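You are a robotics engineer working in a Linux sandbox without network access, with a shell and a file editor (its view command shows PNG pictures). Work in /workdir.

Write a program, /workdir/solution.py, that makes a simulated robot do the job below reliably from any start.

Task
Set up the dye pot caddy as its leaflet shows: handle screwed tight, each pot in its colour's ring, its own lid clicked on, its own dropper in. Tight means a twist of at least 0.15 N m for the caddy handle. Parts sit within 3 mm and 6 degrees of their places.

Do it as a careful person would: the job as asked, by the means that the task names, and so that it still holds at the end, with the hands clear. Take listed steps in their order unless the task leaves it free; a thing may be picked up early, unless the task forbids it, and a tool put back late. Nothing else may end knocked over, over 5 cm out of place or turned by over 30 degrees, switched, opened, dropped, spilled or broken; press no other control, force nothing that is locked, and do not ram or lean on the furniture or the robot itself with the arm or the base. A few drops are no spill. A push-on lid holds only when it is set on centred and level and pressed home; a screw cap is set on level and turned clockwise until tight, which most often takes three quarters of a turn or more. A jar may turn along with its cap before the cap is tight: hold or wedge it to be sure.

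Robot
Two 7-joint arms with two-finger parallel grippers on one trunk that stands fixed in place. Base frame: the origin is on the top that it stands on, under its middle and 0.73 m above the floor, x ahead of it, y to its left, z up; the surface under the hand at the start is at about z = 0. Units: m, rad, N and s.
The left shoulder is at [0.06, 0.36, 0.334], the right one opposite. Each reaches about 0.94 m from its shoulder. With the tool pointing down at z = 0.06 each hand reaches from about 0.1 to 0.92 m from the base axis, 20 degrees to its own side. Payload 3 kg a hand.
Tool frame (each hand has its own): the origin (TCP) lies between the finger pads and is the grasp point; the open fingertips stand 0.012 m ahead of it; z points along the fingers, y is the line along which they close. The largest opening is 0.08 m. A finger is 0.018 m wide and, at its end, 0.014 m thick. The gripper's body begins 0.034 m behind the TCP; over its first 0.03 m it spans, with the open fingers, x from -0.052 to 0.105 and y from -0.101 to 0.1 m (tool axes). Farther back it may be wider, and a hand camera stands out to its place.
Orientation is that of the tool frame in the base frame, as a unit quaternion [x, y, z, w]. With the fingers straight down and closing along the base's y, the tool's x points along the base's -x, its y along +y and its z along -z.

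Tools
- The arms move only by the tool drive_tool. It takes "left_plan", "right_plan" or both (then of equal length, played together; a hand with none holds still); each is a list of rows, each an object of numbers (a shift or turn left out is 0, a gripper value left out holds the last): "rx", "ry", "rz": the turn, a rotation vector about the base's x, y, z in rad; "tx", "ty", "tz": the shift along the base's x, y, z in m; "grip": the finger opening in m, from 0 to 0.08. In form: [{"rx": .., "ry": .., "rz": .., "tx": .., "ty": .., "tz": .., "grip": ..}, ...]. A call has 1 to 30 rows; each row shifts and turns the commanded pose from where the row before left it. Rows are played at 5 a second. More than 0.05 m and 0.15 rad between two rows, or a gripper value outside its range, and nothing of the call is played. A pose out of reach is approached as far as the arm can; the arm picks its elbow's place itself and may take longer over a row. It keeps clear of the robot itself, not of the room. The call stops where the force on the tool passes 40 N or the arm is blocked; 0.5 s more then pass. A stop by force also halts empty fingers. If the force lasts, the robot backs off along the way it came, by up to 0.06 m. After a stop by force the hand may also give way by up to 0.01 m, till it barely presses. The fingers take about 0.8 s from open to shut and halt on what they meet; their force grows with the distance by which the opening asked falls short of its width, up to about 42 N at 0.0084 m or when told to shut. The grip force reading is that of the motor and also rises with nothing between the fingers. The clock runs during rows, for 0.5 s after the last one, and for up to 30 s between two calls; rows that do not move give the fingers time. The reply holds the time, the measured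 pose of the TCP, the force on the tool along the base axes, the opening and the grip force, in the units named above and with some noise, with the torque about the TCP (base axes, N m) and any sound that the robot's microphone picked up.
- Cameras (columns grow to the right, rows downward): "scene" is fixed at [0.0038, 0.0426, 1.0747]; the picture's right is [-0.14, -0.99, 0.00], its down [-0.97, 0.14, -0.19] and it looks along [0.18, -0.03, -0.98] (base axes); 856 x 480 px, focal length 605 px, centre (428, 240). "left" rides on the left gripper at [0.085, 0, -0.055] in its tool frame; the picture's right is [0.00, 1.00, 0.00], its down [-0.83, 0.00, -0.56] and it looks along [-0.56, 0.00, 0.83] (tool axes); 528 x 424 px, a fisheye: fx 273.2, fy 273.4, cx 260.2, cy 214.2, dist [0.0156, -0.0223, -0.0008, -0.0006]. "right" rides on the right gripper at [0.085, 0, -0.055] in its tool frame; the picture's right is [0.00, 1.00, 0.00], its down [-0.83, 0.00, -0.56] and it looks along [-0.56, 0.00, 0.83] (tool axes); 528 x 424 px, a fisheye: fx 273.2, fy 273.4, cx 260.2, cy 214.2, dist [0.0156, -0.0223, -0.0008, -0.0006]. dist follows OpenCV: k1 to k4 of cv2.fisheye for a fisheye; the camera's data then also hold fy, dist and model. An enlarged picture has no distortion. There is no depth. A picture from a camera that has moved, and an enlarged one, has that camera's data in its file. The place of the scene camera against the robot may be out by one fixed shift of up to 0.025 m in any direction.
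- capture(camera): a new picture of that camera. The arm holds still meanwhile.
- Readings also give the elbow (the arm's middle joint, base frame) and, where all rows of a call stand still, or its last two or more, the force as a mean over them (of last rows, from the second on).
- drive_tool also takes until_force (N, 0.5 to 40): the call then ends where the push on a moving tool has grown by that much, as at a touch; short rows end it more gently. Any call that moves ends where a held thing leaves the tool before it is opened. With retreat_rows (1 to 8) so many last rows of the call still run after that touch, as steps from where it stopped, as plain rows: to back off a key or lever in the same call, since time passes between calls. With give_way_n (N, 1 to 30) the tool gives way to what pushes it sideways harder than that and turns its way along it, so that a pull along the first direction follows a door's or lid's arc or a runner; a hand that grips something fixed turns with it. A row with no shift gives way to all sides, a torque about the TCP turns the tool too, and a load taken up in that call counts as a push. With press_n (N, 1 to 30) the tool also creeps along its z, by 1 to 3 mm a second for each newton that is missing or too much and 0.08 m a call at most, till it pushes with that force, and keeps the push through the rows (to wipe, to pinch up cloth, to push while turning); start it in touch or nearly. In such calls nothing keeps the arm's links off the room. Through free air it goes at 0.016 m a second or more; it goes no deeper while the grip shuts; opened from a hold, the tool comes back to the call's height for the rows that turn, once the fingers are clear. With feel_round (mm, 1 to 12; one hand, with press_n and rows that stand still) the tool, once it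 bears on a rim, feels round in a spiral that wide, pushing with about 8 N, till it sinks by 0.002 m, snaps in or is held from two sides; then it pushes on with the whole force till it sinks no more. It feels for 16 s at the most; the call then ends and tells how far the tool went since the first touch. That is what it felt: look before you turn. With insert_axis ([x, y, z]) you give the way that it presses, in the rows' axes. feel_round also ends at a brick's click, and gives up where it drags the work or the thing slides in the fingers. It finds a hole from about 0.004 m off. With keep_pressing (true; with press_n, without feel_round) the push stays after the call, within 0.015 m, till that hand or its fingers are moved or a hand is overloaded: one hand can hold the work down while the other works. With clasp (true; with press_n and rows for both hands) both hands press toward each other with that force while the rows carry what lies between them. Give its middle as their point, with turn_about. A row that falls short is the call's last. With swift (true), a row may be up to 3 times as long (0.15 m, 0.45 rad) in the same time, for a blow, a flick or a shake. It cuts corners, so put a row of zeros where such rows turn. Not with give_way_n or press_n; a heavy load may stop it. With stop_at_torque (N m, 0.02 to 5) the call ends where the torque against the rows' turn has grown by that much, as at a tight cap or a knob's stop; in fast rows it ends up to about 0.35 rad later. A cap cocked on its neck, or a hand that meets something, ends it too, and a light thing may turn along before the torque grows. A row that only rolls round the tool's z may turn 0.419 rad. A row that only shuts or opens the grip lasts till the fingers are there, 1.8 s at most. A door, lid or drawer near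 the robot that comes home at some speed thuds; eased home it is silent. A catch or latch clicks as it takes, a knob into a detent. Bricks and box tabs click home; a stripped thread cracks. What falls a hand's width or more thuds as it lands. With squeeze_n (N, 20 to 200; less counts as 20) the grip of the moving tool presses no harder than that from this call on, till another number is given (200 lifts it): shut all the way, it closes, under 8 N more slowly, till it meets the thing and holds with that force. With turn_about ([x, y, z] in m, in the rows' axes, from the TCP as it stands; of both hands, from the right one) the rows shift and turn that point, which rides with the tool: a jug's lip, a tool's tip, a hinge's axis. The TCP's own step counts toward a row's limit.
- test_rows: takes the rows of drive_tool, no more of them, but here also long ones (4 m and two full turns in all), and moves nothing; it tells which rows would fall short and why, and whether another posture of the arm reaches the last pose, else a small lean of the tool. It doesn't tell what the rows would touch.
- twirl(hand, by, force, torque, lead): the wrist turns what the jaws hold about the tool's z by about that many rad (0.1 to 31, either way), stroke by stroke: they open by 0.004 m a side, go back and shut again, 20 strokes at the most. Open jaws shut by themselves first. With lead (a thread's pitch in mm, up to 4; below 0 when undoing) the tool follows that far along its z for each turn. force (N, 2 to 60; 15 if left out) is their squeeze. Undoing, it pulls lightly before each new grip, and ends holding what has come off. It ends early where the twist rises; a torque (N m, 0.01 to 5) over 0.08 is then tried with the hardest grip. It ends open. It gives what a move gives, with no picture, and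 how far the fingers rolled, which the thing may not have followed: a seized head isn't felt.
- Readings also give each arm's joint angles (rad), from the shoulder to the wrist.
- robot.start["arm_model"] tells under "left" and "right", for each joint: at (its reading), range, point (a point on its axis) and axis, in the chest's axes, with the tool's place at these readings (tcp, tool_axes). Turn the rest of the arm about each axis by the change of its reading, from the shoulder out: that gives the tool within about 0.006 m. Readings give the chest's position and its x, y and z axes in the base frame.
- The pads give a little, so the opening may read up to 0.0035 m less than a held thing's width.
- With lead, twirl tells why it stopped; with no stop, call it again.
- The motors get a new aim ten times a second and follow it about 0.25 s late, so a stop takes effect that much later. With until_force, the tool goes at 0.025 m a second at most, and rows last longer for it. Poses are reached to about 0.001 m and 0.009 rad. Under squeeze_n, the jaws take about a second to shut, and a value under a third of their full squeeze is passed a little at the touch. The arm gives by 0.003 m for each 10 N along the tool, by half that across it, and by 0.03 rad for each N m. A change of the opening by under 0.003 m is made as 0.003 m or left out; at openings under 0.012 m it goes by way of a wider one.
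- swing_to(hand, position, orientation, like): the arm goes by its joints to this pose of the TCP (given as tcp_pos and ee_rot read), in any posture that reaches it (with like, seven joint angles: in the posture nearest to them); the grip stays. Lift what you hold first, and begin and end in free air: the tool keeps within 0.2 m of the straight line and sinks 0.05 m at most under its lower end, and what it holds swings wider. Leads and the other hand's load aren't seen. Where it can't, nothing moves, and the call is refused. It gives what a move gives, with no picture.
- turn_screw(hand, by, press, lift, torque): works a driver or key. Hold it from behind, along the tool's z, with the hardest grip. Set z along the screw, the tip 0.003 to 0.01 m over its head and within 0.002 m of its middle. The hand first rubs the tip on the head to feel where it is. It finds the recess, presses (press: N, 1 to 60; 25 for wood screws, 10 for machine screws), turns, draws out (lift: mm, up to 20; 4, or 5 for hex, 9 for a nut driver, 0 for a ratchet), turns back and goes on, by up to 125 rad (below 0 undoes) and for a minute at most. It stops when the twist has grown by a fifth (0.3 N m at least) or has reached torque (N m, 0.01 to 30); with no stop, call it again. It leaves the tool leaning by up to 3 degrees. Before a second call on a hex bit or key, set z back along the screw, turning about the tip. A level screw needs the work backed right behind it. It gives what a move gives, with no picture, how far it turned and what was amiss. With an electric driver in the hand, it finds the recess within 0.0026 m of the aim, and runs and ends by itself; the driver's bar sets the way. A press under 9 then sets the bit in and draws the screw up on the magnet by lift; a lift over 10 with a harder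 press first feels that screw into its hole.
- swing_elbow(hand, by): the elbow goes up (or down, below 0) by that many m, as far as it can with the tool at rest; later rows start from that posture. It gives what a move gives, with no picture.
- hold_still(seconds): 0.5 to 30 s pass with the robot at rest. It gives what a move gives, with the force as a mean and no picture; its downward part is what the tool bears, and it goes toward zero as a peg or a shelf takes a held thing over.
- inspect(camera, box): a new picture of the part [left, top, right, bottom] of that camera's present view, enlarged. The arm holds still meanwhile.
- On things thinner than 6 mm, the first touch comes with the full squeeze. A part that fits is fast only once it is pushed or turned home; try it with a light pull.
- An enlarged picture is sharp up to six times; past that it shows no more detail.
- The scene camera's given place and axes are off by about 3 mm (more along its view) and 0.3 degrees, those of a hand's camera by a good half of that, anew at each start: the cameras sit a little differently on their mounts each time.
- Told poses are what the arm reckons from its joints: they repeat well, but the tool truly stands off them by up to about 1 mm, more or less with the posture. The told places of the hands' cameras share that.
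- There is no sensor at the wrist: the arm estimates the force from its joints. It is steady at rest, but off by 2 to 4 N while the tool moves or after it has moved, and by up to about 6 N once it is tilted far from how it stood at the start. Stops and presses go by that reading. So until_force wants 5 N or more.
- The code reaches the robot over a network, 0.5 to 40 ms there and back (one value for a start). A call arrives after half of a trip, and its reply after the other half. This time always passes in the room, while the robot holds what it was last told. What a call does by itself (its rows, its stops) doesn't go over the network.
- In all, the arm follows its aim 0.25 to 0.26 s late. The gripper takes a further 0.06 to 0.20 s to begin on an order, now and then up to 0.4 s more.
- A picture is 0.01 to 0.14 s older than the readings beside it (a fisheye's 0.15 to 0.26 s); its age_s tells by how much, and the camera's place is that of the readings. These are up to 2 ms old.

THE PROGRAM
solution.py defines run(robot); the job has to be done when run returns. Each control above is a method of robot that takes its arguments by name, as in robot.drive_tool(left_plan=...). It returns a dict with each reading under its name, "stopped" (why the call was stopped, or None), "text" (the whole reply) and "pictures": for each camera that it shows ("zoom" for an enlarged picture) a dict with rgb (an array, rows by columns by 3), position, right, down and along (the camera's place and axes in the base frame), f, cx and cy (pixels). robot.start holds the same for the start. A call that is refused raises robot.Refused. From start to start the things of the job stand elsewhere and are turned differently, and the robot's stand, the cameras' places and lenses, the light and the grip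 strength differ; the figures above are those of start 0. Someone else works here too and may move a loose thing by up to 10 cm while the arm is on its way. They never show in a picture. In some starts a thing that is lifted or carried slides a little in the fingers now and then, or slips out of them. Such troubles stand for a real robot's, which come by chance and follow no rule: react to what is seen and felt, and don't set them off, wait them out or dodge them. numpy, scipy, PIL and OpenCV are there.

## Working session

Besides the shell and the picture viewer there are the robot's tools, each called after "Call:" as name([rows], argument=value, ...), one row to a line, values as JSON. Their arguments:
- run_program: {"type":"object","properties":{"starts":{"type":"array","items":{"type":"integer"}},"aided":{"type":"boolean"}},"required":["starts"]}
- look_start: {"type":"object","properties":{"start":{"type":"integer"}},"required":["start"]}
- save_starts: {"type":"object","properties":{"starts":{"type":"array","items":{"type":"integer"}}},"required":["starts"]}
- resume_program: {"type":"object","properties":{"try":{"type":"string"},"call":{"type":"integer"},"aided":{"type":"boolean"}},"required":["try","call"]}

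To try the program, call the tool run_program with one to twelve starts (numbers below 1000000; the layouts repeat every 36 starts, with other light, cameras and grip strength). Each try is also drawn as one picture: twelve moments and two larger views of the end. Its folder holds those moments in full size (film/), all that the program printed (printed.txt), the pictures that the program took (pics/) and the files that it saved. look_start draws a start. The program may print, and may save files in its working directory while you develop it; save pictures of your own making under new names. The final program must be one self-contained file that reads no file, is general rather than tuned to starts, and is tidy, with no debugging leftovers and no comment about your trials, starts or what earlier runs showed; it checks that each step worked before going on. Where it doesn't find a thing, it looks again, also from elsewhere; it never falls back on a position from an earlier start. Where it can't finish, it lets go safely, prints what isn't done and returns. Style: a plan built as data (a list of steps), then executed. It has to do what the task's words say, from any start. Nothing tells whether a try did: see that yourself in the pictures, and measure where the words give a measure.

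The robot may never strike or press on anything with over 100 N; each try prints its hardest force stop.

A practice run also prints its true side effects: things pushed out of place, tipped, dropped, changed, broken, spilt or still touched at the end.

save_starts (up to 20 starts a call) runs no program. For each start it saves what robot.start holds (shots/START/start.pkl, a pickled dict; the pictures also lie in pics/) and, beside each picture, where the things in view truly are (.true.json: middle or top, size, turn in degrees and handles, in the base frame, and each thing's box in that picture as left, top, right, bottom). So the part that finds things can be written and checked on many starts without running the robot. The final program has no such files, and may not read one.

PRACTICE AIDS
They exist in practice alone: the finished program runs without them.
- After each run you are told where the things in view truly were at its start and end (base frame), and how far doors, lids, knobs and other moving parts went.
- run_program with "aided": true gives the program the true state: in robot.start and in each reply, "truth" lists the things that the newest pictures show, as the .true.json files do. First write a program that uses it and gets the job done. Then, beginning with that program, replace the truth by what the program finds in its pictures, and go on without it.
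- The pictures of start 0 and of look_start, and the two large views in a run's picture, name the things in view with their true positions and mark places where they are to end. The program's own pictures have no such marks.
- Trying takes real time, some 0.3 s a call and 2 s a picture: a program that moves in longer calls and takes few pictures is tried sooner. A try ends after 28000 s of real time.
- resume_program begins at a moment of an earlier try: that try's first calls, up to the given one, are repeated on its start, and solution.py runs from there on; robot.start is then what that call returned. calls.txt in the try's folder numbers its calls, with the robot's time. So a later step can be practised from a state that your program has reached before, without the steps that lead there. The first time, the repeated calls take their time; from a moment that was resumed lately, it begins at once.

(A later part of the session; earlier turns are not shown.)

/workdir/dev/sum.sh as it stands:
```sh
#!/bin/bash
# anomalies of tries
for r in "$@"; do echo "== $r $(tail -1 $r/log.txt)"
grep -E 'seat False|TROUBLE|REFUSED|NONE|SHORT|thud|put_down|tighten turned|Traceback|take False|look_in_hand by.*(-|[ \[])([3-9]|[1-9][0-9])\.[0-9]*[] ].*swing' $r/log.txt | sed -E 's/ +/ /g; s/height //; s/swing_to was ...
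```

Call:
run_program(starts=[151,154,155,156,163,173,178,179], aided=true)

```text
start 151: the program ran to its end; ended at 726 s after 531 calls; force stops 0; side effects: none; picture: runs/025_start151/film.png
truly, at the start (base frame, m): pot caddy middle [0.289, 0.104, 0.019], turned 12.0 degrees; dye pot middle [0.451, -0.253, 0.029], turned 119.0 degrees; dropper middle [0.462, 0.257, 0.058], turned -92.0 degrees; dye pot middle [0.339, 0.405, 0.029], turned 62.0 degrees; dropper middle [0.463, 0.352, 0.058], turned -92.0 degrees; dye pot middle [0.381, -0.09, 0.029], turned 96.0 degrees; dropper middle [0.46, 0.209, 0.058], turned -92.0 degrees; dye pot middle [0.647, 0.271, 0.029], turned 21.0 degrees; dropper middle [0.462, 0.307, 0.058], turned -92.0 degrees; caddy handle middle [0.428, -0.388, 0.02], turned -11.0 degrees; pot lid middle [0.464, 0.09, 0.011], turned -132.0 degrees; pot lid middle [0.239, -0.226, 0.011], turned 66.0 degrees; pot lid middle [0.327, 0.304, 0.011], turned 89.0 degrees; pot lid middle [0.209, -0.392, 0.011], turned 46.0 degrees; dye pot caddy leaflet middle [0.617, -0.026, 0.133], turned -90.0 degrees; white two-by-three brick middle [0.353, 0.651, 0.012], turned 88.0 degrees
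truly, at the end (base frame, m): pot caddy middle [0.287, 0.1, 0.019], turned 12.0 degrees; dye pot middle [0.221, 0.143, 0.037], turned -169.0 degrees; dropper middle [0.222, 0.143, 0.072], turned 169.0 degrees; dye pot middle [0.328, 0.165, 0.037], turned -171.0 degrees; dropper middle [0.328, 0.165, 0.072], turned 26.0 degrees; dye pot middle [0.244, 0.035, 0.037], turned 7.0 degrees; dropper middle [0.244, 0.034, 0.072], turned -146.0 degrees; dye pot middle [0.352, 0.059, 0.037], turned -112.0 degrees; dropper middle [0.352, 0.059, 0.072], turned -49.0 degrees; caddy handle middle [0.287, 0.1, 0.091], turned 36.0 degrees; pot lid middle [0.221, 0.143, 0.068], turned -6.0 degrees; pot lid middle [0.328, 0.165, 0.068], turned 35.0 degrees; pot lid middle [0.244, 0.035, 0.068], turned 60.0 degrees; pot lid middle [0.352, 0.059, 0.068], turned 107.0 degrees
The caddy is set up.

start 154: the program ran to its end; ended at 1172 s after 764 calls; force stops 0; side effects: none; picture: runs/025_start154/film.png
truly, at the start (base frame, m): pot caddy middle [0.266, 0.155, 0.019], turned -77.0 degrees; dye pot middle [0.231, -0.131, 0.029], turned -76.0 degrees; dropper middle [0.421, 0.36, 0.058], turned -87.0 degrees; dye pot middle [0.534, 0.446, 0.029], turned 34.0 degrees; dropper middle [0.413, 0.455, 0.058], turned -87.0 degrees; dye pot middle [0.078, -0.185, 0.029], turned -98.0 degrees; dropper middle [0.423, 0.312, 0.058], turned -87.0 degrees; dye pot middle [0.328, 0.355, 0.029], turned -44.0 degrees; dropper middle [0.417, 0.41, 0.058], turned -87.0 degrees; caddy handle middle [0.428, 0.017, 0.02], turned 92.0 degrees; pot lid middle [0.249, 0.498, 0.011], turned -169.0 degrees; pot lid middle [0.501, -0.192, 0.011], turned -17.0 degrees;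 pot lid middle [0.06, 0.235, 0.011], turned 104.0 degrees; pot lid middle [0.244, -0.041, 0.011], turned -104.0 degrees; dye pot caddy leaflet middle [0.574, 0.14, 0.133], turned -90.0 degrees; dropper block middle [0.418, 0.384, 0.02], turned -87.0 degrees
truly, at the end (base frame, m): pot caddy middle [0.266, 0.153, 0.019], turned -75.0 degrees; dye pot middle [0.307, 0.22, 0.037], turned -105.0 degrees; dropper middle [0.421, 0.36, 0.058], turned -87.0 degrees; dye pot middle [0.333, 0.114, 0.037], turned 10.0 degrees; dropper middle [0.413, 0.455, 0.058], turned -87.0 degrees; dye pot middle [0.198, 0.192, 0.037], turned 50.0 degrees; dropper middle [0.423, 0.312, 0.058], turned -87.0 degrees; dye pot middle [0.226, 0.086, 0.037], turned 16.0 degrees; dropper middle [0.417, 0.41, 0.058], turned -87.0 degrees; caddy handle middle [0.266, 0.153, 0.091], turned 72.0 degrees; pot lid middle [0.307, 0.22, 0.068], turned 160.0 degrees; pot lid middle [0.333, 0.114, 0.068], turned -124.0 degrees; pot lid middle [0.06, 0.235, 0.011], turned 104.0 degrees; pot lid middle [0.226, 0.086, 0.068], turned 121.0 degrees
stand the handle on its stud: something has been moved
stand the handle on its stud: stopped (right hand): the held thing left the tool; the commanded pose is now the measured one
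stand the handle on its stud: the handle slipped out of the fingers
set the red pot in its ring: the red pot is not where it was
click the green lid on: the green lid cannot be taken so that it fits its place
click the green lid on: the green lid cannot be taken so that it fits its place
click the green lid on: the green lid cannot be taken so that it fits its place
click the green lid on: the green lid cannot be taken so that it fits its place
click the green lid on: the green lid cannot be taken so that it fits its place
click the green lid on: the green lid cannot be taken so that it fits its place
NOT DONE: click the green lid on
NOT DONE: put the red dropper in
NOT DONE: put the yellow dropper in
NOT DONE: put the green dropper in
NOT DONE: put the blue dropper in

start 155: the program ran to its end; ended at 766 s after 543 calls; force stops 0; side effects: none; picture: runs/025_start155/film.png
truly, at the start (base frame, m): pot caddy middle [0.353, -0.092, 0.019], turned -91.0 degrees; dye pot middle [0.419, -0.31, 0.029], turned -168.0 degrees; dropper middle [0.401, 0.107, 0.058], turned -83.0 degrees; dye pot middle [0.324, 0.353, 0.029], turned 8.0 degrees; dropper middle [0.388, 0.201, 0.058], turned -83.0 degrees; dye pot middle [0.31, -0.289, 0.029], turned 50.0 degrees; dropper middle [0.406, 0.059, 0.058], turned -83.0 degrees; dye pot middle [0.575, 0.125, 0.029], turned 11.0 degrees; dropper middle [0.394, 0.156, 0.058], turned -83.0 degrees; caddy handle middle [0.502, -0.473, 0.02], turned 115.0 degrees; pot lid middle [0.208, -0.444, 0.011], turned -5.0 degrees; pot lid middle [0.155, 0.013, 0.011], turned 177.0 degrees; dye pot caddy leaflet middle [0.574, -0.137, 0.133], turned -91.0 degrees; dropper block middle [0.396, 0.131, 0.02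], turned -83.0 degrees; plunger middle [0.42, -0.625, 0.063], turned 90.0 degrees
truly, at the end (base frame, m): pot caddy middle [0.351, -0.092, 0.019], turned -89.0 degrees; dye pot middle [0.406, -0.037, 0.037], turned -110.0 degrees; dropper middle [0.406, -0.037, 0.072], turned 30.0 degrees; dye pot middle [0.406, -0.148, 0.037], turned 158.0 degrees; dropper middle [0.407, -0.148, 0.072], turned -90.0 degrees; dye pot middle [0.296, -0.037, 0.037], turned 110.0 degrees; dropper middle [0.296, -0.038, 0.072], turned 165.0 degrees; dye pot middle [0.296, -0.149, 0.037], turned 162.0 degrees; dropper middle [0.296, -0.149, 0.072], turned -52.0 degrees; caddy handle middle [0.351, -0.092, 0.091], turned 58.0 degrees; pot lid middle [0.406, -0.037, 0.068], turned -156.0 degrees; pot lid middle [0.406, -0.148, 0.068], turned -153.0 degrees; pot lid middle [0.296, -0.037, 0.068], turned -40.0 degrees; pot lid middle [0.296, -0.149, 0.068], turned -65.0 degrees
click the yellow lid on: something has been moved
The caddy is set up.

start 156: the program ran to its end; ended at 822 s after 583 calls; force stops 1, the hardest at 40 N; side effects: none; picture: runs/025_start156/film.png
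truly, at the start (base frame, m): pot caddy middle [0.387, -0.014, 0.019], turned -82.0 degrees; dye pot middle [0.442, -0.221, 0.029], turned 29.0 degrees; dropper middle [0.428, 0.205, 0.058], turned -111.0 degrees; dye pot middle [0.112, 0.187, 0.029], turned 55.0 degrees; dropper middle [0.461, 0.294, 0.058], turned -111.0 degrees; dye pot middle [0.302, -0.178, 0.029], turned 154.0 degrees; dropper middle [0.41, 0.16, 0.058], turned -111.0 degrees; dye pot middle [0.249, 0.168, 0.029], turned 161.0 degrees; dropper middle [0.445, 0.252, 0.058], turned -111.0 degrees; caddy handle middle [0.162, -0.228, 0.02], turned -42.0 degrees; pot lid middle [0.172, 0.065, 0.011], turned 29.0 degrees; pot lid middle [0.334, -0.272, 0.011], turned 53.0 degrees; pot lid middle [0.245, 0.393, 0.011], turned 80.0 degrees; pot lid middle [0.325, -0.373, 0.011], turned -148.0 degrees; dye pot caddy leaflet middle [0.625, -0.05, 0.133], turned -90.0 degrees; dropper block middle [0.435, 0.228, 0.02], turned -111.0 degrees
truly, at the end (base frame, m): pot caddy middle [0.387, -0.015, 0.019], turned -81.0 degrees; dye pot middle [0.434, 0.048, 0.037], turned 81.0 degrees; dropper middle [0.434, 0.048, 0.072], turned -5.0 degrees; dye pot middle [0.45, -0.061, 0.037], turned 40.0 degrees; dropper middle [0.451, -0.062, 0.072], turned 3.0 degrees; dye pot middle [0.325, 0.031, 0.037], turned -153.0 degrees; dropper middle [0.325, 0.032, 0.072], turned 3.0 degrees; dye pot middle [0.342, -0.078, 0.037], turned 148.0 degrees; dropper middle [0.342, -0.078, 0.072], turned -72.0 degrees; caddy handle middle [0.387, -0.015, 0.091], turned 62.0 degrees; pot lid middle [0.434, 0.048, 0.068], turned 146.0 degrees; pot lid middle [0.45, -0.061, 0.068], turned -89.0 degrees; pot lid middle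 [0.325, 0.031, 0.068], turned -63.0 degrees; pot lid middle [0.342, -0.078, 0.068], turned -41.0 degrees
stand the handle on its stud: stopped (right hand): the held thing left the tool; the commanded pose is now the measured one
stand the handle on its stud: the handle slipped out of the fingers
click the red lid on: the fingers did not close on the red lid
The caddy is set up.

start 163: the program ran to its end; ended at 673 s after 488 calls; force stops 0; side effects: none; picture: runs/025_start163/film.png
truly, at the start (base frame, m): pot caddy middle [0.243, -0.09, 0.019], turned -85.0 degrees; dye pot middle [0.44, -0.395, 0.029], turned -18.0 degrees; dropper middle [0.402, 0.01, 0.058], turned -93.0 degrees; dye pot middle [0.294, 0.119, 0.029], turned -155.0 degrees; dropper middle [0.406, 0.104, 0.058], turned -93.0 degrees; dye pot middle [0.431, -0.303, 0.029], turned 8.0 degrees; dropper middle [0.4, -0.038, 0.058], turned -93.0 degrees; dye pot middle [0.072, 0.132, 0.029], turned 58.0 degrees; dropper middle [0.404, 0.059, 0.058], turned -93.0 degrees; caddy handle middle [0.435, -0.207, 0.02], turned 174.0 degrees; pot lid middle [0.234, -0.267, 0.011], turned 41.0 degrees; pot lid middle [0.279, -0.447, 0.011], turned 116.0 degrees; pot lid middle [0.172, 0.17, 0.011], turned 144.0 degrees; pot lid middle [0.179, -0.419, 0.011], turned -34.0 degrees; dye pot caddy leaflet middle [0.624, -0.11, 0.133], turned -90.0 degrees; dropper block middle [0.402, 0.034, 0.02], turned -93.0 degrees
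truly, at the end (base frame, m): pot caddy middle [0.243, -0.091, 0.019], turned -85.0 degrees; dye pot middle [0.292, -0.03, 0.037], turned -66.0 degrees; dropper middle [0.291, -0.031, 0.072], turned -148.0 degrees; dye pot middle [0.302, -0.14, 0.037], turned -172.0 degrees; dropper middle [0.301, -0.141, 0.072], turned -178.0 degrees; dye pot middle [0.182, -0.042, 0.037], turned -175.0 degrees; dropper middle [0.182, -0.042, 0.072], turned -132.0 degrees; dye pot middle [0.193, -0.151, 0.037], turned -118.0 degrees; dropper middle [0.193, -0.152, 0.072], turned -65.0 degrees; caddy handle middle [0.243, -0.091, 0.091], turned -31.0 degrees; pot lid middle [0.292, -0.03, 0.068], turned -13.0 degrees; pot lid middle [0.302, -0.14, 0.068], turned 40.0 degrees; pot lid middle [0.182, -0.042, 0.068], turned 15.0 degrees; pot lid middle [0.193, -0.151, 0.068], turned 124.0 degrees
The caddy is set up.

start 173: the program ran to its end; ended at 643 s after 475 calls; force stops 0; side effects: none; picture: runs/025_start173/film.png
truly, at the start (base frame, m): pot caddy middle [0.312, 0.057, 0.019], turned -84.0 degrees; dye pot middle [0.302, -0.122, 0.029], turned 0.0 degrees; dropper middle [0.376, 0.26, 0.058], turned -98.0 degrees; dye pot middle [0.225, 0.331, 0.029], turned -154.0 degrees; dropper middle [0.388, 0.354, 0.058], turned -98.0 degrees; dye pot middle [0.285, -0.227, 0.029], turned -77.0 degrees; dropper middle [0.369, 0.213, 0.058], turned -98.0 degrees; dye pot middle [0.145, 0.241, 0.029], turned 119.0 degrees; dropper middle [0.382, 0.31, 0.058], turned -98.0 degrees; caddy handle middle [0.424, -0.193, 0.02], turned -41.0 degrees; pot lid middle [0.509, 0.355, 0.011], turned -105.0 degrees; pot lid middle [0.217, -0.331, 0.011],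 turned 90.0 degrees; pot lid middle [0.137, 0.101, 0.011], turned 65.0 degrees; pot lid middle [0.022, -0.155, 0.011], turned 162.0 degrees; dye pot caddy leaflet middle [0.574, 0.04, 0.133], turned -90.0 degrees; dropper block middle [0.378, 0.284, 0.02], turned -98.0 degrees
truly, at the end (base frame, m): pot caddy middle [0.31, 0.057, 0.019], turned -81.0 degrees; dye pot middle [0.355, 0.121, 0.037], turned 46.0 degrees; dropper middle [0.355, 0.121, 0.072], turned -104.0 degrees; dye pot middle [0.373, 0.011, 0.037], turned -137.0 degrees; dropper middle [0.373, 0.011, 0.072], turned -21.0 degrees; dye pot middle [0.246, 0.103, 0.037], turned -22.0 degrees; dropper middle [0.246, 0.103, 0.072], turned -51.0 degrees; dye pot middle [0.266, -0.006, 0.037], turned 62.0 degrees; dropper middle [0.266, -0.006, 0.072], turned -119.0 degrees; caddy handle middle [0.31, 0.057, 0.091], turned 135.0 degrees; pot lid middle [0.355, 0.121, 0.068], turned -133.0 degrees; pot lid middle [0.373, 0.011, 0.068], turned 55.0 degrees; pot lid middle [0.246, 0.103, 0.068], turned -150.0 degrees; pot lid middle [0.266, -0.006, 0.068], turned 37.0 degrees
The caddy is set up.

start 178: the program ran to its end; ended at 712 s after 518 calls; force stops 0; side effects: none; picture: runs/025_start178/film.png
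truly, at the start (base frame, m): pot caddy middle [0.362, -0.123, 0.019], turned -86.0 degrees; dye pot middle [0.4, -0.47, 0.029], turned 165.0 degrees; dropper middle [0.471, 0.116, 0.058], turned -94.0 degrees; dye pot middle [0.117, 0.196, 0.029], turned -69.0 degrees; dropper middle [0.476, 0.211, 0.058], turned -94.0 degrees; dye pot middle [0.307, 0.034, 0.029], turned -77.0 degrees; dropper middle [0.467, 0.068, 0.058], turned -94.0 degrees; dye pot middle [0.209, 0.064, 0.029], turned -62.0 degrees; dropper middle [0.474, 0.166, 0.058], turned -94.0 degrees; caddy handle middle [0.226, -0.365, 0.02], turned -93.0 degrees; pot lid middle [0.297, 0.155, 0.011], turned 109.0 degrees; pot lid middle [0.484, -0.393, 0.011], turned 97.0 degrees; pot lid middle [0.249, 0.248, 0.011], turned -165.0 degrees; pot lid middle [0.374, -0.312, 0.011], turned 178.0 degrees; dropper block middle [0.471, 0.14, 0.02], turned -94.0 degrees; dye pot caddy leaflet middle [0.625, -0.094, 0.133], turned -89.0 degrees
truly, at the end (base frame, m): pot caddy middle [0.361, -0.122, 0.019], turned -85.0 degrees; dye pot middle [0.412, -0.063, 0.037], turned 147.0 degrees; dropper middle [0.412, -0.062, 0.072], turned -14.0 degrees; dye pot middle [0.421, -0.172, 0.037], turned -26.0 degrees; dropper middle [0.421, -0.173, 0.072], turned -89.0 degrees; dye pot middle [0.302, -0.073, 0.037], turned -91.0 degrees; dropper middle [0.303, -0.073, 0.072], turned -52.0 degrees; dye pot middle [0.311, -0.183, 0.037], turned -171.0 degrees; dropper middle [0.311, -0.183, 0.072], turned -171.0 degrees; caddy handle middle [0.361, -0.122, 0.091], turned 66.0 degrees; pot lid middle [0.412, -0.063, 0.068], turned 152.0 degrees; pot lid middle [0.421, -0.172, 0.068], turned -145.0 degrees; pot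 lid middle [0.302, -0.073, 0.068], turned 70.0 degrees; pot lid middle [0.311, -0.183, 0.068], turned 2.0 degrees
stand the handle on its stud: something has been moved
The caddy is set up.

start 179: the program ran to its end; ended at 1008 s after 711 calls; force stops 0; side effects: none; picture: runs/025_start179/film.png
truly, at the start (base frame, m): pot caddy middle [0.241, -0.026, 0.019], turned -163.0 degrees; dye pot middle [0.616, -0.233, 0.029], turned -7.0 degrees; dropper middle [0.438, 0.263, 0.058], turned -99.0 degrees; dye pot middle [0.314, 0.161, 0.029], turned -18.0 degrees; dropper middle [0.451, 0.356, 0.058], turned -99.0 degrees; dye pot middle [0.444, 0.064, 0.029], turned -39.0 degrees; dropper middle [0.43, 0.215, 0.058], turned -99.0 degrees; dye pot middle [0.144, 0.191, 0.029], turned 24.0 degrees; dropper middle [0.445, 0.312, 0.058], turned -99.0 degrees; caddy handle middle [0.369, -0.202, 0.02], turned 7.0 degrees; pot lid middle [0.234, 0.309, 0.011], turned -114.0 degrees; pot lid middle [0.104, -0.238, 0.011], turned -81.0 degrees; pot lid middle [0.572, 0.357, 0.011], turned 17.0 degrees; pot lid middle [0.296, -0.365, 0.011], turned -122.0 degrees; dye pot caddy leaflet middle [0.615, 0.079, 0.133], turned -92.0 degrees; dropper block middle [0.44, 0.287, 0.02], turned -99.0 degrees
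truly, at the end (base frame, m): pot caddy middle [0.245, -0.024, 0.019], turned -164.0 degrees; dye pot middle [0.315, -0.062, 0.037], turned 117.0 degrees; dropper middle [0.314, -0.062, 0.072], turned -75.0 degrees; dropper middle [0.209, -0.092, 0.072], turned -166.0 degrees; dye pot middle [0.282, 0.044, 0.037], turned -19.0 degrees; dropper middle [0.282, 0.044, 0.072], turned -98.0 degrees; dye pot middle [0.177, 0.013, 0.037], turned -116.0 degrees; dropper middle [0.177, 0.013, 0.072], turned 142.0 degrees; caddy handle middle [0.245, -0.024, 0.091], turned -42.0 degrees; pot lid middle [0.315, -0.062, 0.068], turned -61.0 degrees; pot lid middle [0.208, -0.093, 0.068], turned 31.0 degrees; pot lid middle [0.282, 0.044, 0.068], turned -90.0 degrees; pot lid middle [0.177, 0.013, 0.068], turned -26.0 degrees
stand the handle on its stud: the handle slipped out of the fingers
stand the handle on its stud: the handle slipped out of the fingers
set the yellow pot in its ring: the yellow pot is not where it was
The caddy is set up.
```

```bash
cd /workdir; W=90 dev/sum.sh runs/025*
```

```text
== runs/025_start151  531  726.0 END cpu 64
41 put_down [ 0.34 -0.3472 0. ]|133 tighten turned 17.8 |183 seat False 10.7 mm, off [0.7 1.3] |222 seat False 14.6 mm, off [-0.3 0.6] |286 look_in_hand by [-2. -0. 7.3] swing 11.9 lean 12.1 ERR [-0.7 2.4 -7.4] tilt 1 score 0.|340 look_in_hand by [-3.9 0.1 4.1] swing 6.3 lean 6.3 ERR [-3.1 4.4 -3. ] tilt 0 score 0.3|346 look_in_hand by [ 6.4 0.5 -5.9] swing -11.0 lean 11.0 ERR [-0. -3.5 1.9] tilt 6 score |352 seat False 7.9 mm, off [ 1.8 -0.7] |379 put_down [ 0.38 -0.1072 0. ]|400 look_in_hand by [ 4.2 0.1 -2.6] swing -6.8 lean 6.8 ERR [ 3.8 -0.5 3.3] tilt 0 score 0|410 seat False 3.7 mm, off [1.6 2.3] |
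== runs/025_start154  764 1172.3 END cpu 218
45 put_down [ 0.3631 -0.2474 0.0221]|45 take_stance NONE of 0 |65 check_surroundings TROUBLE something has been moved|107 put_down [ 0.36 -0.1806 0. ]|108 travel TROUBLE stopped (right hand): the held thing left the tool; the commanded pose |108 put_down [ 0.4102 -0.2263 0.0222]|109 travel TROUBLE the handle slipped out of the fingers|176 put_down [ 0.36 -0.1807 0. ]|270 tighten turned 17.6 |279 look_at TROUBLE the red pot is not where it was score 0.19|358 seat False 10.6 mm, off [0.4 0.5] |479 test_rows l SHORT5 meet the robot's body; short by 0.019 m and 0.0 rad|479 take_stance NONE of 1 |479 take False |479 fit_part TROUBLE the green lid cannot be taken so that it fits its place|530 fit_part TROUBLE the green lid cannot be taken so that it fits its place|588 test_rows l SHORT5 meet the robot's body; short by 0.02 m and 0.0 rad|588 take_stance NONE of 1 |588 take False |588 fit_part TROUBLE the green lid cannot be taken so that it fits its place|646 test_rows l SHORT5 meet the robot's body; short by 0.02 m and 0.0 rad|646 take_stance NONE of 1 |646 take False |646 fit_part TROUBLE the green lid cannot be taken so that it fits its place|704 test_rows l SHORT5 meet the robot's body; short by 0.02 m and 0.0 rad|704 take_stance NONE of 1 |704 take False |704 fit_part TROUBLE the green lid cannot be taken so that it fits its place|762 test_rows l SHORT5 meet the robot's body; short by 0.02 m and 0.0 rad|762 take_stance NONE of 1 |762 take False |762 fit_part TROUBLE the green lid cannot be taken so that it fits its place|
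== runs/025_start155  543  765.6 END cpu 90
42 put_down [ 0.36 -0.4348 0. ]|127 tighten turned 18.8 |143 travel TROUBLE the arm does not take the posture asked for|270 travel TROUBLE the arm does not take the posture asked for|274 travel TROUBLE the arm does not take the posture asked for|278 travel TROUBLE the arm does not take the posture asked for|289 put_down [ 0.34 -0.3148 0. ]|303 check_surroundings TROUBLE something has been moved|
== runs/025_start156  582  821.9 END cpu 100
44 put_down [ 0.4303 -0.3242 0.0212]|44 take_stance NONE of 0 |44 take_stance NONE of 0 |70 put_down [ 0.48 -0.3691 0. ]|70 REFUSED it found no way there|71 travel TROUBLE stopped (right hand): the held thing left the tool; the commanded pose i|71 put_down [ 0.434 -0.4172 0.0224]|71 take_stance NONE of 0 |72 travel TROUBLE the handle slipped out of the fingers|139 put_down [ 0.48 -0.3696 0. ]|221 tighten turned 18.6 |270 seat False 11.3 mm, off [0.4 0.4] |276 look_in_hand by [ 2.9 -0.2 10.7] swing 0.0 lean 0.3 ERR [ 2.3 -1.4 1.3] tilt 0 score 0|340 take TROUBLE the fingers did not close on the red lid|
== runs/025_start163  488  673.1 END cpu 81
45 put_down [0.38 0.2506 0. ]|125 tighten turned 18.1 |211 put_down [ 0.38 -0.2894 0. ]|238 look_in_hand by [ 2.8 -0.2 5.4] swing -0.1 lean 0.3 ERR [-0.6 0.5 0.6] tilt 1 score 0.|342 put_down [ 0.38 -0.2894 0. ]|375 look_in_hand by [-0.3 0.1 3.1] swing 0.3 lean 0.5 ERR [-1. -0.9 0.9] tilt 1 score 0.92|
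== runs/025_start173  475  643.2 END cpu 62
43 put_down [ 0.42 -0.2811 0. ]|132 tighten turned 9.8 |213 test_rows r SHORT row 4, 5 (row 4: the arm would meet the robot's body; short by 0.019|216 test_rows r SHORT row 4, 5 (row 4: the arm would meet the robot's body; short by 0.018|219 test_rows r SHORT row 4, 5 (row 4: the arm would meet the robot's body; short by 0.021|222 test_rows r SHORT row 4, 5 (row 4: the arm would meet the robot's body; short by 0.021|222 take_stance NONE of 195 |222 take False |337 put_down [ 0.34 -0.1611 0. ]|
== runs/025_start178  518  712.3 END cpu 76
44 put_down [ 0.2151 -0.3669 0.0215]|62 check_surroundings TROUBLE something has been moved|104 put_down [ 0.26 -0.4165 0. ]|192 tighten turned 17.5 |210 travel TROUBLE the arm does not take the posture asked for|243 seat False 12.2 mm, off [0.6 0.3] |269 look_in_hand by [0.4 0.2 3.4] swing 0.1 lean 0.6 ERR [-0. -0.6 0. ] tilt 1 score 0.51 |
== runs/025_start179  711 1008.0 END cpu 123
41 glide TROUBLE the handle slipped out of the fingers|84 put_down [ 0.4 -0.1987 0. ]|107 glide TROUBLE the handle slipped out of the fingers|231 tighten turned 18.5 |254 seat False 15.8 mm, off [0.5 0.5] |280 look_at TROUBLE the yellow pot is not where it was score 0.11|320 look_in_hand by [3.1 0.1 3.6] swing 5.7 lean 6.2 ERR [ 1.9 0.1 -0.8] tilt 0 score 0.53|330 seat False 13.9 mm, off [0.8 0.9] |416 look_in_hand by [ 3.9 -0.1 -3.6] swing -6.4 lean 6.4 ERR [ 5.3 -3.6 3.5] tilt 0 score |426 seat False 10.7 mm, off [2.7 1. ] |441 seat False 11.9 mm, off [ 1.8 -3.9] |463 test_rows l SHORT row 4, 5 (row 4: the arm would meet the robot's body; short by 0.024|465 test_rows l SHORT row 4, 5 (row 4: the arm would meet the robot's body; short by 0.024|467 test_rows l SHORT row 3, 4, 5 (row 3: the arm would meet the robot's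 body; short by 0.|469 test_rows l SHORT row 4, 5 (row 4: the arm would meet the robot's body; short by 0.015|469 take_stance NONE of 31 |469 take False |471 test_rows l SHORT row 4, 5 (row 4: the arm would meet the robot's body; short by 0.015|473 test_rows l SHORT row 3, 4, 5 (row 3: the arm would meet the robot's body; short by 0.|476 test_rows l SHORT row 4, 5 (row 4: the arm would meet the robot's body; short by 0.018|478 test_rows l SHORT row 3, 4, 5 (row 3: the arm would meet the robot's body; short by 0.|478 take_stance NONE of 11 |478 take False |481 test_rows l SHORT row 3, 4, 5 (row 3: the arm would meet the robot's body; short by 0.|481 take_stance NONE of 1 |481 take False |483 test_rows l SHORT5 meet the robot's body; short by 0.009 m and 0.0 rad|485 test_rows l SHORT row 3, 4, 5 (row 3: the arm would meet the robot's body; short by 0.|488 test_rows l SHORT5 meet the robot's body; short by 0.004 m and 0.0 rad|490 test_rows l SHORT5 meet the robot's body; short by 0.02 m and 0.0 rad|490 take_stance NONE of 41 |490 take False |506 put_down [0.28 0.2213 0. ]|642 travel TROUBLE the arm does not take the posture asked for|646 travel TROUBLE the arm does not take the posture asked for|
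```

```bash
cd /workdir && sh() { awk -v a=$2 -v b=$3 '$1>=a && $1<=b' runs/025_start$1/log.txt | grep -vE ' (capture|inspect|test_rows) ' | sed -E 's/ +/ /g; s/; the commanded pose.*//; s/0\.0+ /0 /g' | cut -c1-${4:-190}; }; echo 154; sh 154 33 52; sh 154 98 110; echo 156; sh 156 62 73;  echo 179; sh 179 34 42; sh 179 100 108
```

```text
154
 33 59.6 drive l [0 0 0 0 0 0] -> p [0.2079 0.8692 0.4969] F [-1. 1. 0.] gap 0.0341 
 34 62.6 swing l dq 0.04 -> p [0.5794 0.427 0.4382] F [-1. 0. -1.] gap 0.0341 
 35 65.5 swing l dq 0.15 -> p [ 0.1835 -0.0661 0.157 ] F [-0. -0. -2.] gap 0.0341 
 36 68.4 swing l dq 0.02 -> p [0.3844 0.0281 0.0951] F [-0. -1. -1.] gap 0.0341 
 37 68.4 take_stance left yaw -87 tilt -0 roll 30 cost 5.83 q [ 2.07 0.58 -1. 2.67 0.34 -0.05 -0.67] 
 38 68.4 look_at handle moved 1.7 ERR [ 0.4 -1.5 0.2] tilt 92 score 0.82 0.50
 39 70 drive l [ 0.018 -0.0008 -0.0312 0.0002 -0.0052 0.0021] -> p [0.402 0.0271 0.0633] F [ 0. -1. -0.] gap 0.0341 
 40 73.1 drive l [ 0.0223 0.0012 -0.0375 -0.0003 0.0048 -0.0023] {'until_force': 9} -> p [0.4242 0.0283 0.0265] F [-1. -1. 0.] gap 0.0341 
 41 73.1 look_at handle moved 1.4 ERR [ 0. -0.2 0.1] tilt 92 score 0.80 0.58
 42 74.5 drive l [-0.0002 0.0013 -0.0008 -0.0003 0.0048 -0.0032] -> p [0.4247 0.0298 0.0261] F [-1. 1. 2.] gap 0.0338 
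 43 75.6 drive l [0 0 0 0 0 0] {'squeeze_n': 200} -> p [0.4247 0.03 0.0251] F [-1. -0. 0.] gap 0.0205 
 44 77.3 drive l [-0.0403 -0.0035 0.0699 0.0014 -0.001 0.0025] -> p [0.3835 0.0257 0.0953] F [-1. -1. -2.] gap 0.0205 
 45 77.3 look_in_hand by [0. 0. 0.] swing 0 lean 92.1 ERR [-0.4 -0.3 -0.3] tilt 92 score 0.73 0.73 0.71 0.65 0.75 0.57 0.60 0.46
 45 77.3 take True 
 45 77.3 put_down [ 0.3631 -0.2474 0.0221]
 45 77.3 take_stance NONE of 0 
 46 79.1 swing l dq 0.05 -> p [ 0.4382 -0.0781 0.1955] F [-2. -2. -2.] gap 0.0205 
 47 81.2 swing l dq 0.01 -> p [ 0.3476 -0.1742 0.195 ] F [ 0. 1. -2.] gap 0.0205 
 48 81.2 take_stance left yaw -43 tilt 0 roll 30 cost 1.88 q [ 1.24 0.46 -0.04 1.78 -0.47 1.19 0.7 ] 
 51 82.3 look_in_hand by [0. 0. 0.] swing 0 lean 92.2 ERR [-0.5 0.4 0.4] tilt 92 score 0.80
 52 84.7 drive l [ 0.0005 -0. -0.1586 0.0021 0.0025 0.0025] -> p [ 0.3488 -0.1742 0.0372] F [ 0. 0. -0.] gap 0.0205 
 98 167.2 swing r dq 0.01 -> p [ 0.3297 -0.1232 0.0861] F [-0. -2. 1.] gap 0.0344 
 99 167.2 take_stance right yaw -223 tilt 35 roll 15 cost 1.40 q [ 0.8 0.18 0.12 2.61 -0.83 0.88 -0.84] 
 100 167.2 look_at handle moved 2.3 ERR [ 0.9 -1.5 -0.4] tilt 92 score 0.87 0.51
 101 168.8 drive r [ 0.0093 -0.0224 -0.028 0.0008 0.0022 -0.0039] -> p [ 0.3393 -0.146 0.0583] F [-3. -1. 0.] gap 0.0344 
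 102 171.9 drive r [ 0.0117 -0.0237 -0.035 -0.0016 0.001 -0.0039] {'until_force': 9} -> p [ 0.3512 -0.1707 0.023 ] F [-3. -0. 1.] gap 0.0344 
 103 171.9 look_at handle moved 1.0 ERR [ 0.3 -0.6 -0.2] tilt 92 score 0.77 0.60
 104 173.3 drive r [-0.0009 0.0018 0.0006 0.0034 -0.0032 0.0075] -> p [ 0.3505 -0.1686 0.0237] F [-1. -2. 0.] gap 0.0344 
 105 174.7 drive r [0 0 0 0 0 0] {'squeeze_n': 200} -> p [ 0.3504 -0.1687 0.0237] F [-1. -2. -0.] gap 0.0208 
 106 176.4 drive r [-0.0213 0.0428 0.0629 -0.0021 0.0052 -0.0053] -> p [ 0.3292 -0.1257 0.0866] F [ 2. -1. 0.] gap 0.0208 
 107 176.4 look_in_hand by [0. 0. 0.] swing 0 lean 91.9 ERR [ 0.1 -0.6 0.6] tilt 92 score 0.86
 107 176.4 take True 
 107 176.4 put_down [ 0.36 -0.1806 0. ]
 108 179.6 swing r dq 0.98 -> p [ 0.3675 -0.1633 0.1319] F [-1. 0. 1.] gap 0 STOP: stopped (right hand): the held thing left the tool
 108 179.6 travel TROUBLE stopped (right hand): the held thing left the tool
 108 179.6 recover !!!!!!
 108 179.6 put_down [ 0.4102 -0.2263 0.0222]
 109 186.4 swing r dq 0.04 -> p [ 0.3369 -0.1561 0.1948] F [-2. -1. -2.] gap 0 
 109 186.4 travel TROUBLE the handle slipped out of the fingers
 109 186.4 recover !!!!!!
 110 187.7 drive r [0 0 0 0 0 0] -> p [ 0.3369 -0.1561 0.1947] F [-2. -1. -2.] gap 0.0341 
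156
 63 101.8 look_at handle moved 0.5 ERR [ 0.1 0.2 -0.8] tilt 92 score 0.88 0.46
 64 103.6 drive r [-0.0013 0.0008 -0.0359 0.0006 -0.0003 -0.0151] -> p [ 0.4677 -0.3815 0.0635] F [-1. 1. 0.] gap 0.0338 
 65 106.7 drive r [-0.0002 0.0003 -0.0437 0.0006 0.0012 -0.0016] {'until_force': 9} -> p [ 0.467 -0.3811 0.0196] F [-0. 0. 2.] gap 0.0338 
 66 106.7 look_at handle moved 1.1 ERR [0.6 0.8 0. ] tilt 92 score 0.87 0.62
 67 108.2 drive r [ 0.0011 0.0004 0.001 0.0006 0.0012 -0.0024] -> p [ 0.4679 -0.3812 0.0208] F [-1. 0. 0.] gap 0.0338 
 68 109.5 drive r [0 0 0 0 0 0] {'squeeze_n': 200} -> p [ 0.468 -0.3812 0.0208] F [-1. 0. 0.] gap 0.0218 
 69 111.2 drive r [-0.0005 -0. 0.079 -0.0009 -0.0007 0.0081] -> p [ 0.4678 -0.3812 0.0991] F [ 0. 1. -0.] gap 0.0218 
 70 111.2 look_in_hand by [0. 0. 0.] swing 0 lean 92.0 ERR [1.7 0.6 0.3] tilt 92 score 0.87
 70 111.2 take True 
 70 111.2 put_down [ 0.48 -0.3691 0. ]
 70 111.2 REFUSED swing_to was refused: it found no way there; nothing moved
 71 113.1 swing r dq 0.40 -> p [ 0.4515 -0.3524 0.1048] F [0. 1. 0.] gap 0 STOP: stopped (right hand): the held thing left the tool
 71 113.1 travel TROUBLE stopped (right hand): the held thing left the tool
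 71 113.1 recover !!!!!!
 71 113.1 put_down [ 0.434 -0.4172 0.0224]
 71 113.1 take_stance NONE of 0 
 72 119.1 swing r dq 0.04 -> p [ 0.43 -0.3195 0.1952] F [-0. -0. 1.] gap 0 
 72 119.1 travel TROUBLE the handle slipped out of the fingers
 72 119.1 recover !!!!!!
 73 120.4 drive r [0 0 0 0 0 0] -> p [ 0.4301 -0.3196 0.1954] F [ 0. -0. 1.] gap 0.0341 
179
 34 53.0 take_stance right yaw 6 tilt 35 roll 0 cost 0.58 q [0.31 0.23 0.08 2.44 0.16 1.06 0.16] 
 35 53.0 look_at handle moved 3.3 ERR [ 1.9 0.1 -3.3] tilt 92 score 0.77 0.56
 36 54.6 drive r [ 0.0032 -0.0006 -0.0358 -0.0039 0.0001 0.0033] -> p [ 0.3838 -0.2007 0.0601] F [-0. 0. -2.] gap 0.0337 
 37 57.7 drive r [ 0. 0.0003 -0.0434 0.0062 0.0007 0.0022] {'until_force': 9} -> p [ 0.3839 -0.2005 0.0173] F [-1. 2. 0.] gap 0.0337 
 38 57.7 look_at handle moved 1.8 ERR [ 0.1 0.1 -3.2] tilt 92 score 0.67 0.52
 39 59.1 drive r [-0.0019 0.0001 -0.0005 -0.0006 -0.0016 0.0014] -> p [ 0.3822 -0.2008 0.0175] F [-0. 2. 0.] gap 0.0337 
 40 60.4 drive r [0 0 0 0 0 0] {'squeeze_n': 200} -> p [ 0.3822 -0.2008 0.0175] F [-0. 3. 1.] gap 0.0207 
 41 61.8 drive r [ 0.0016 0.0004 0.0792 -0.0011 -0.0017 -0.008 ] -> p [ 0.3832 -0.2001 0.0963] F [-1. 1. -1.] gap 0 STOP: stopped in row 6 (right hand): the held thing left the tool
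 41 61.8 glide TROUBLE the handle slipped out of the fingers
 41 61.8 recover !!!!!!
 42 63.1 drive r [0 0 0 0 0 0] -> p [ 0.3832 -0.2001 0.0963] F [-1. 1. -1.] gap 0.034 
 100 145.8 look_at handle moved 2.6 ERR [2.6 0.7 0.2] tilt 0 score 0.89
 101 147.4 drive r [ 0.0022 0.0002 -0.0358 0.0002 -0.0028 -0.0007] -> p [ 0.4014 -0.1981 0.1633] F [0. 0. 1.] gap 0.0605 
 102 148.8 drive r [ 0.0012 -0.0002 -0.0001 -0.0002 0.0028 -0.0007] -> p [ 0.4035 -0.1989 0.1633] F [0. 0. 1.] gap 0.0605 
 103 150.1 drive r [-0.0009 0.0006 -0.0001 -0.0002 0.0028 -0.0007] -> p [ 0.4024 -0.198 0.1632] F [1. 0. 1.] gap 0.0605 
 104 153.2 drive r [ 0.0002 -0.0003 -0.044 0.0004 -0.0056 -0.0007] {'until_force': 9} -> p [ 0.4029 -0.1977 0.1189] F [-0. -0. 1.] gap 0.0605 
 105 153.2 look_at handle moved 0.4 ERR [2.5 0.4 0. ] tilt 0 score 0.80
 106 155.1 drive r [0 0 0 0 0 0] {'squeeze_n': 200} -> p [ 0.4029 -0.1977 0.1189] F [-0. -0. 2.] gap 0.0347 
 107 156.1 drive r [-0.0003 -0.0006 0.0803 0.0011 0.0043 -0.0007] -> p [ 0.4023 -0.1989 0.1995] F [ 1. 0. -2.] gap 0.0133 STOP: stopped in row 4 (right hand): the held thing left the tool
 107 156.1 glide TROUBLE the handle slipped out of the fingers
 107 156.1 recover !!!!!!
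 108 157.6 drive r [0 0 0 0 0 0] -> p [ 0.4022 -0.1989 0.1994] F [ 1. 0. -1.] gap 0.0605 
```

```bash
cd /workdir; ls; wc -l dev/parts/*; cat dev/parts/10_head.py dev/parts/20_things.py
```

```text
__pycache__
dev
pics
runs
shots
solution.py
start0
view
  102 dev/parts/10_head.py
  113 dev/parts/20_things.py
  288 dev/parts/30_vision.py
  178 dev/parts/40_world.py
  148 dev/parts/50_body.py
  270 dev/parts/60_motion.py
  544 dev/parts/70_job.py
   55 dev/parts/80_plan.py
 1698 total
"""Set up the dye pot caddy: handle, pots, lids, droppers.

The hand cameras find every part by fitting its outline to the colours in the pictures. The moves
are planned against a model of the robot and of what stands on the table, and each step is checked
by touch, sound and sight before the next one begins. Units: m, rad, N; poses are 4 x 4 matrices.
"""
import heapq
import itertools
from contextlib import suppress
from dataclasses import dataclass, replace
from functools import lru_cache, partial

import cv2
import numpy as np
from scipy.optimize import minimize
from scipy.spatial.transform import Rotation

HANDS = ('left', 'right')
COLOURS = ('red', 'yellow', 'green', 'blue')
UP = np.array([0., 0., 1.])
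DEG = np.pi / 180

ATTEMPTS = 6                                    # for each step
TIGHT = .004                                    # least room between the hand and anything else
APPROACH = .08                                  # length of the straight way to a part
LOOK_OUT = .195                                 # height of the tool when it looks at a place
TWIST = .3                                      # N m to which the handle is tightened
THREAD = 6 * np.pi                              # how far it turns till then
CLOSE_REACHES = (.012, .006, .003, .0015, .001)
YAWS = np.arange(0, 360, 7.5) * DEG
TILTS = np.array([0, -10, 10, -20, 20, -30, 30, -40, 40, 50]) * DEG
LYING_TILTS = np.array([45, 35, 25, 12, 0, -12, -25]) * DEG
ROLLS = np.array([0, -15, 15, -30, 30]) * DEG
# Poses of the right tool (point, yaw, tilt) from which the table is surveyed; the left one mirrors them.
VIEWS = (((.40, -.54, .32), 0, 25), ((.48, -.34, .33), 0, 28), ((.44, -.04, .35), 0, 8), ((.30, -.10, .33), 0, 35))
MORE_VIEWS = (((.30, -.08, .29), 90, 20), ((.36, -.24, .29), 180, 10), ((.36, -.40, .29), 90, 15),
              ((.24, -.62, .30), 90, 25))


class Trouble(Exception):
    """Something did not go as planned; the step may be tried again."""


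class Blocked(Trouble):
    """The arm cannot get there this way."""


# ---------------------------------------------------------------------------------------- geometry

def about_y(angle):
    c, s, o = np.cos(angle), np.sin(angle), np.zeros(np.shape(angle))
    return np.stack([c, o, s, o, o + 1, o, -s, o, c], -1).reshape(np.shape(angle) + (3, 3))


def about_z(angle):
    c, s, o = np.cos(angle), np.sin(angle), np.zeros(np.shape(angle))
    return np.stack([c, -s, o, s, c, o, o, o, o + 1], -1).reshape(np.shape(angle) + (3, 3))


def turn_by(vector):
    return Rotation.from_rotvec(vector).as_matrix()


def turn_between(a, b):
    """The rotation vector that takes the orientation of pose a to that of pose b."""
    return Rotation.from_matrix(b[:3, :3] @ a[:3, :3].T).as_rotvec()


def pose_of(point, axes=np.eye(3)):
    pose = np.eye(4)
    pose[:3, :3], pose[:3, 3] = axes, point
    return pose


def shifted(pose, shift):
    return pose_of(pose[:3, 3] + shift, pose[:3, :3])


def placed(pose, points):
    return np.asarray(points, float) @ pose[:3, :3].T + pose[:3, 3]


def length(vectors):
    return np.linalg.norm(vectors, axis=-1)


def heading(vector):
    return np.arctan2(vector[1], vector[0])


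def lean_of(pose):
    return np.arccos(np.clip(pose[2, 2], -1, 1))


def lies(pose):
    return lean_of(pose) > 45 * DEG


def ramp(values, low, high):
    return np.clip((values - low) / (high - low), 0, 1)


# -------------------------------------------------------------------------------------- the things

@dataclass(frozen=True)
class Kind:
    """A kind of round part. Heights on a part count from its lower end."""
    profile: tuple      # (radius, height) along its coloured outline
    grip: float         # height at which it is taken
    ledge: float        # height under which the fingertips cannot go
    width: float        # finger gap when it is held
    opening: float      # finger gap on the way to it
    squeeze: float
    steepest: float     # greatest angle between the fingers and its axis when it is put home
    stands: float       # height of its lower end above the table while it waits
    on_side: tuple      # the same, and the rise of its axis, when it lies
    entry: float        # height of its lower end where it meets its place in the caddy
    seat: float         # the same when it is home
    lying_grips: tuple = ()     # further heights at which it can be taken when it lies
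    tube: tuple = ()            # profile of a colourless piece under the coloured one

    @property
    def radius(self):
        return max(radius for radius, _ in self.profile)

    @property
    def height(self):
        return self.profile[-1][1]

    def radius_at(self, height):
        return np.interp(height, *np.array(self.profile).T[::-1])


KINDS = {
    'handle': Kind(profile=((.021, 0), (.022, .001), (.022, .008), (.0122, .016), (.0105, .030), (.0105, .097),
                            (.013, .104), (.0178, .110), (.0178, .126), (.015, .131), (.009, .134)),
                   grip=.119, ledge=0., width=.0345, opening=.060, squeeze=200, steepest=12 * DEG,
                   stands=0., on_side=(.022, -2 * DEG), entry=.038, seat=.028, lying_grips=(.08, .05)),
    'pot': Kind(profile=((.0208, 0), (.0226, .004), (.0232, .018), (.0258, .048), (.0261, .052), (.026, .058)),
                grip=.046, ledge=0., width=.0496, opening=.074, squeeze=25, steepest=48 * DEG,
                stands=0., on_side=(.023, 4 * DEG), entry=.024, seat=.008),
    'lid': Kind(profile=((.0288, 0), (.0289, .011), (.028, .012), (.009, .012), (.009, .022)),
                grip=.017, ledge=.011, width=.0168, opening=.040, squeeze=30, steepest=22 * DEG,
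                stands=0., on_side=None, entry=.066, seat=.057),
    'dropper': Kind(profile=((.0105, .060), (.0105, .066), (.009, .068), (.0104, .076), (.0104, .0957),
                             (.0078, .1028), (.002, .106)),
                    grip=.085, ledge=0., width=.0205, opening=.040, squeeze=20, steepest=70 * DEG,
                    stands=.005, on_side=(.004, 5 * DEG), entry=.079, seat=.019,
                    tube=((.0014, 0), (.0045, .014), (.0045, .060))),
}
BOARD_HALF, BOARD_TOP, RING_RADIUS = .098, .024, .036
BLOCK_TOP, BLOCK_RIM = .04, .027
RINGS = {'yellow': (.055, .055), 'blue': (.055, -.055), 'green': (-.055, -.055), 'red': (-.055, .055)}


def disc(radius, height=0.):
    return (radius, height - .0002), (radius, height)


def stack(kinds):
    """The profile of a ring with these parts on it."""
    profile = disc(RING_RADIUS, BOARD_TOP)
    for kind in map(KINDS.get, kinds):
        upper = tuple((r, z + kind.seat) for r, z in kind.profile if z + kind.seat > BOARD_TOP)
        profile = tuple(point for point in profile if point[1] <= upper[0][1] + 1e-6) + upper
    return profile


# A model is a list of round pieces: (colour, profile, pose of the piece in the model). The leaflet, a
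# tent of card, is known by the four lids in its view from above; its origin is the middle of its front edge.
LEAFLET_HALF, LEAFLET_TOP, LEAFLET_LEAN, LEAFLET_TO_WALL = .21, .265, 27 * DEG, .215
LEAFLET = [(colour, disc(.0177), pose_of([height * np.tan(LEAFLET_LEAN), across, height],
                                         about_y(LEAFLET_LEAN - np.pi / 2)))
           for colour, across, height in (('blue', -.1545, .036), ('green', -.096, .036),
                                          ('yellow', -.1545, .089), ('red', -.096, .089))]


@dataclass(eq=False)
class Part:
    kind: str
    colour: str
    pose: np.ndarray = None     # None while it is held or its place is not known
    home: bool = False          # it is in its place in the caddy

    def __str__(self):
        return self.kind if self.kind == 'handle' else f'{self.colour} {self.kind}'

    @property
    def spec(self):
        return KINDS[self.kind]

    @property
    def model(self):
        return [(self.colour, self.spec.profile, np.eye(4))]

    @property
    def whole_model(self):
        return self.model + ([('pale', self.spec.tube, np.eye(4))] if self.spec.tube else [])

    @property
    def lying(self):
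        return lies(self.pose)

    def middle(self, pose):
        """The middle of its coloured piece."""
        return placed(pose, UP * (self.spec.profile[0][1] + self.spec.height) / 2)

    def rests(self):
        """The ways in which it can rest at the origin, each with a weight for how likely it is."""
        yield pose_of(UP * self.spec.stands), 1.
        if self.spec.on_side:
            height, rise = self.spec.on_side
            yield pose_of(UP * height, about_y(np.pi / 2 - rise)), 1. if self.kind == 'handle' else .6
```

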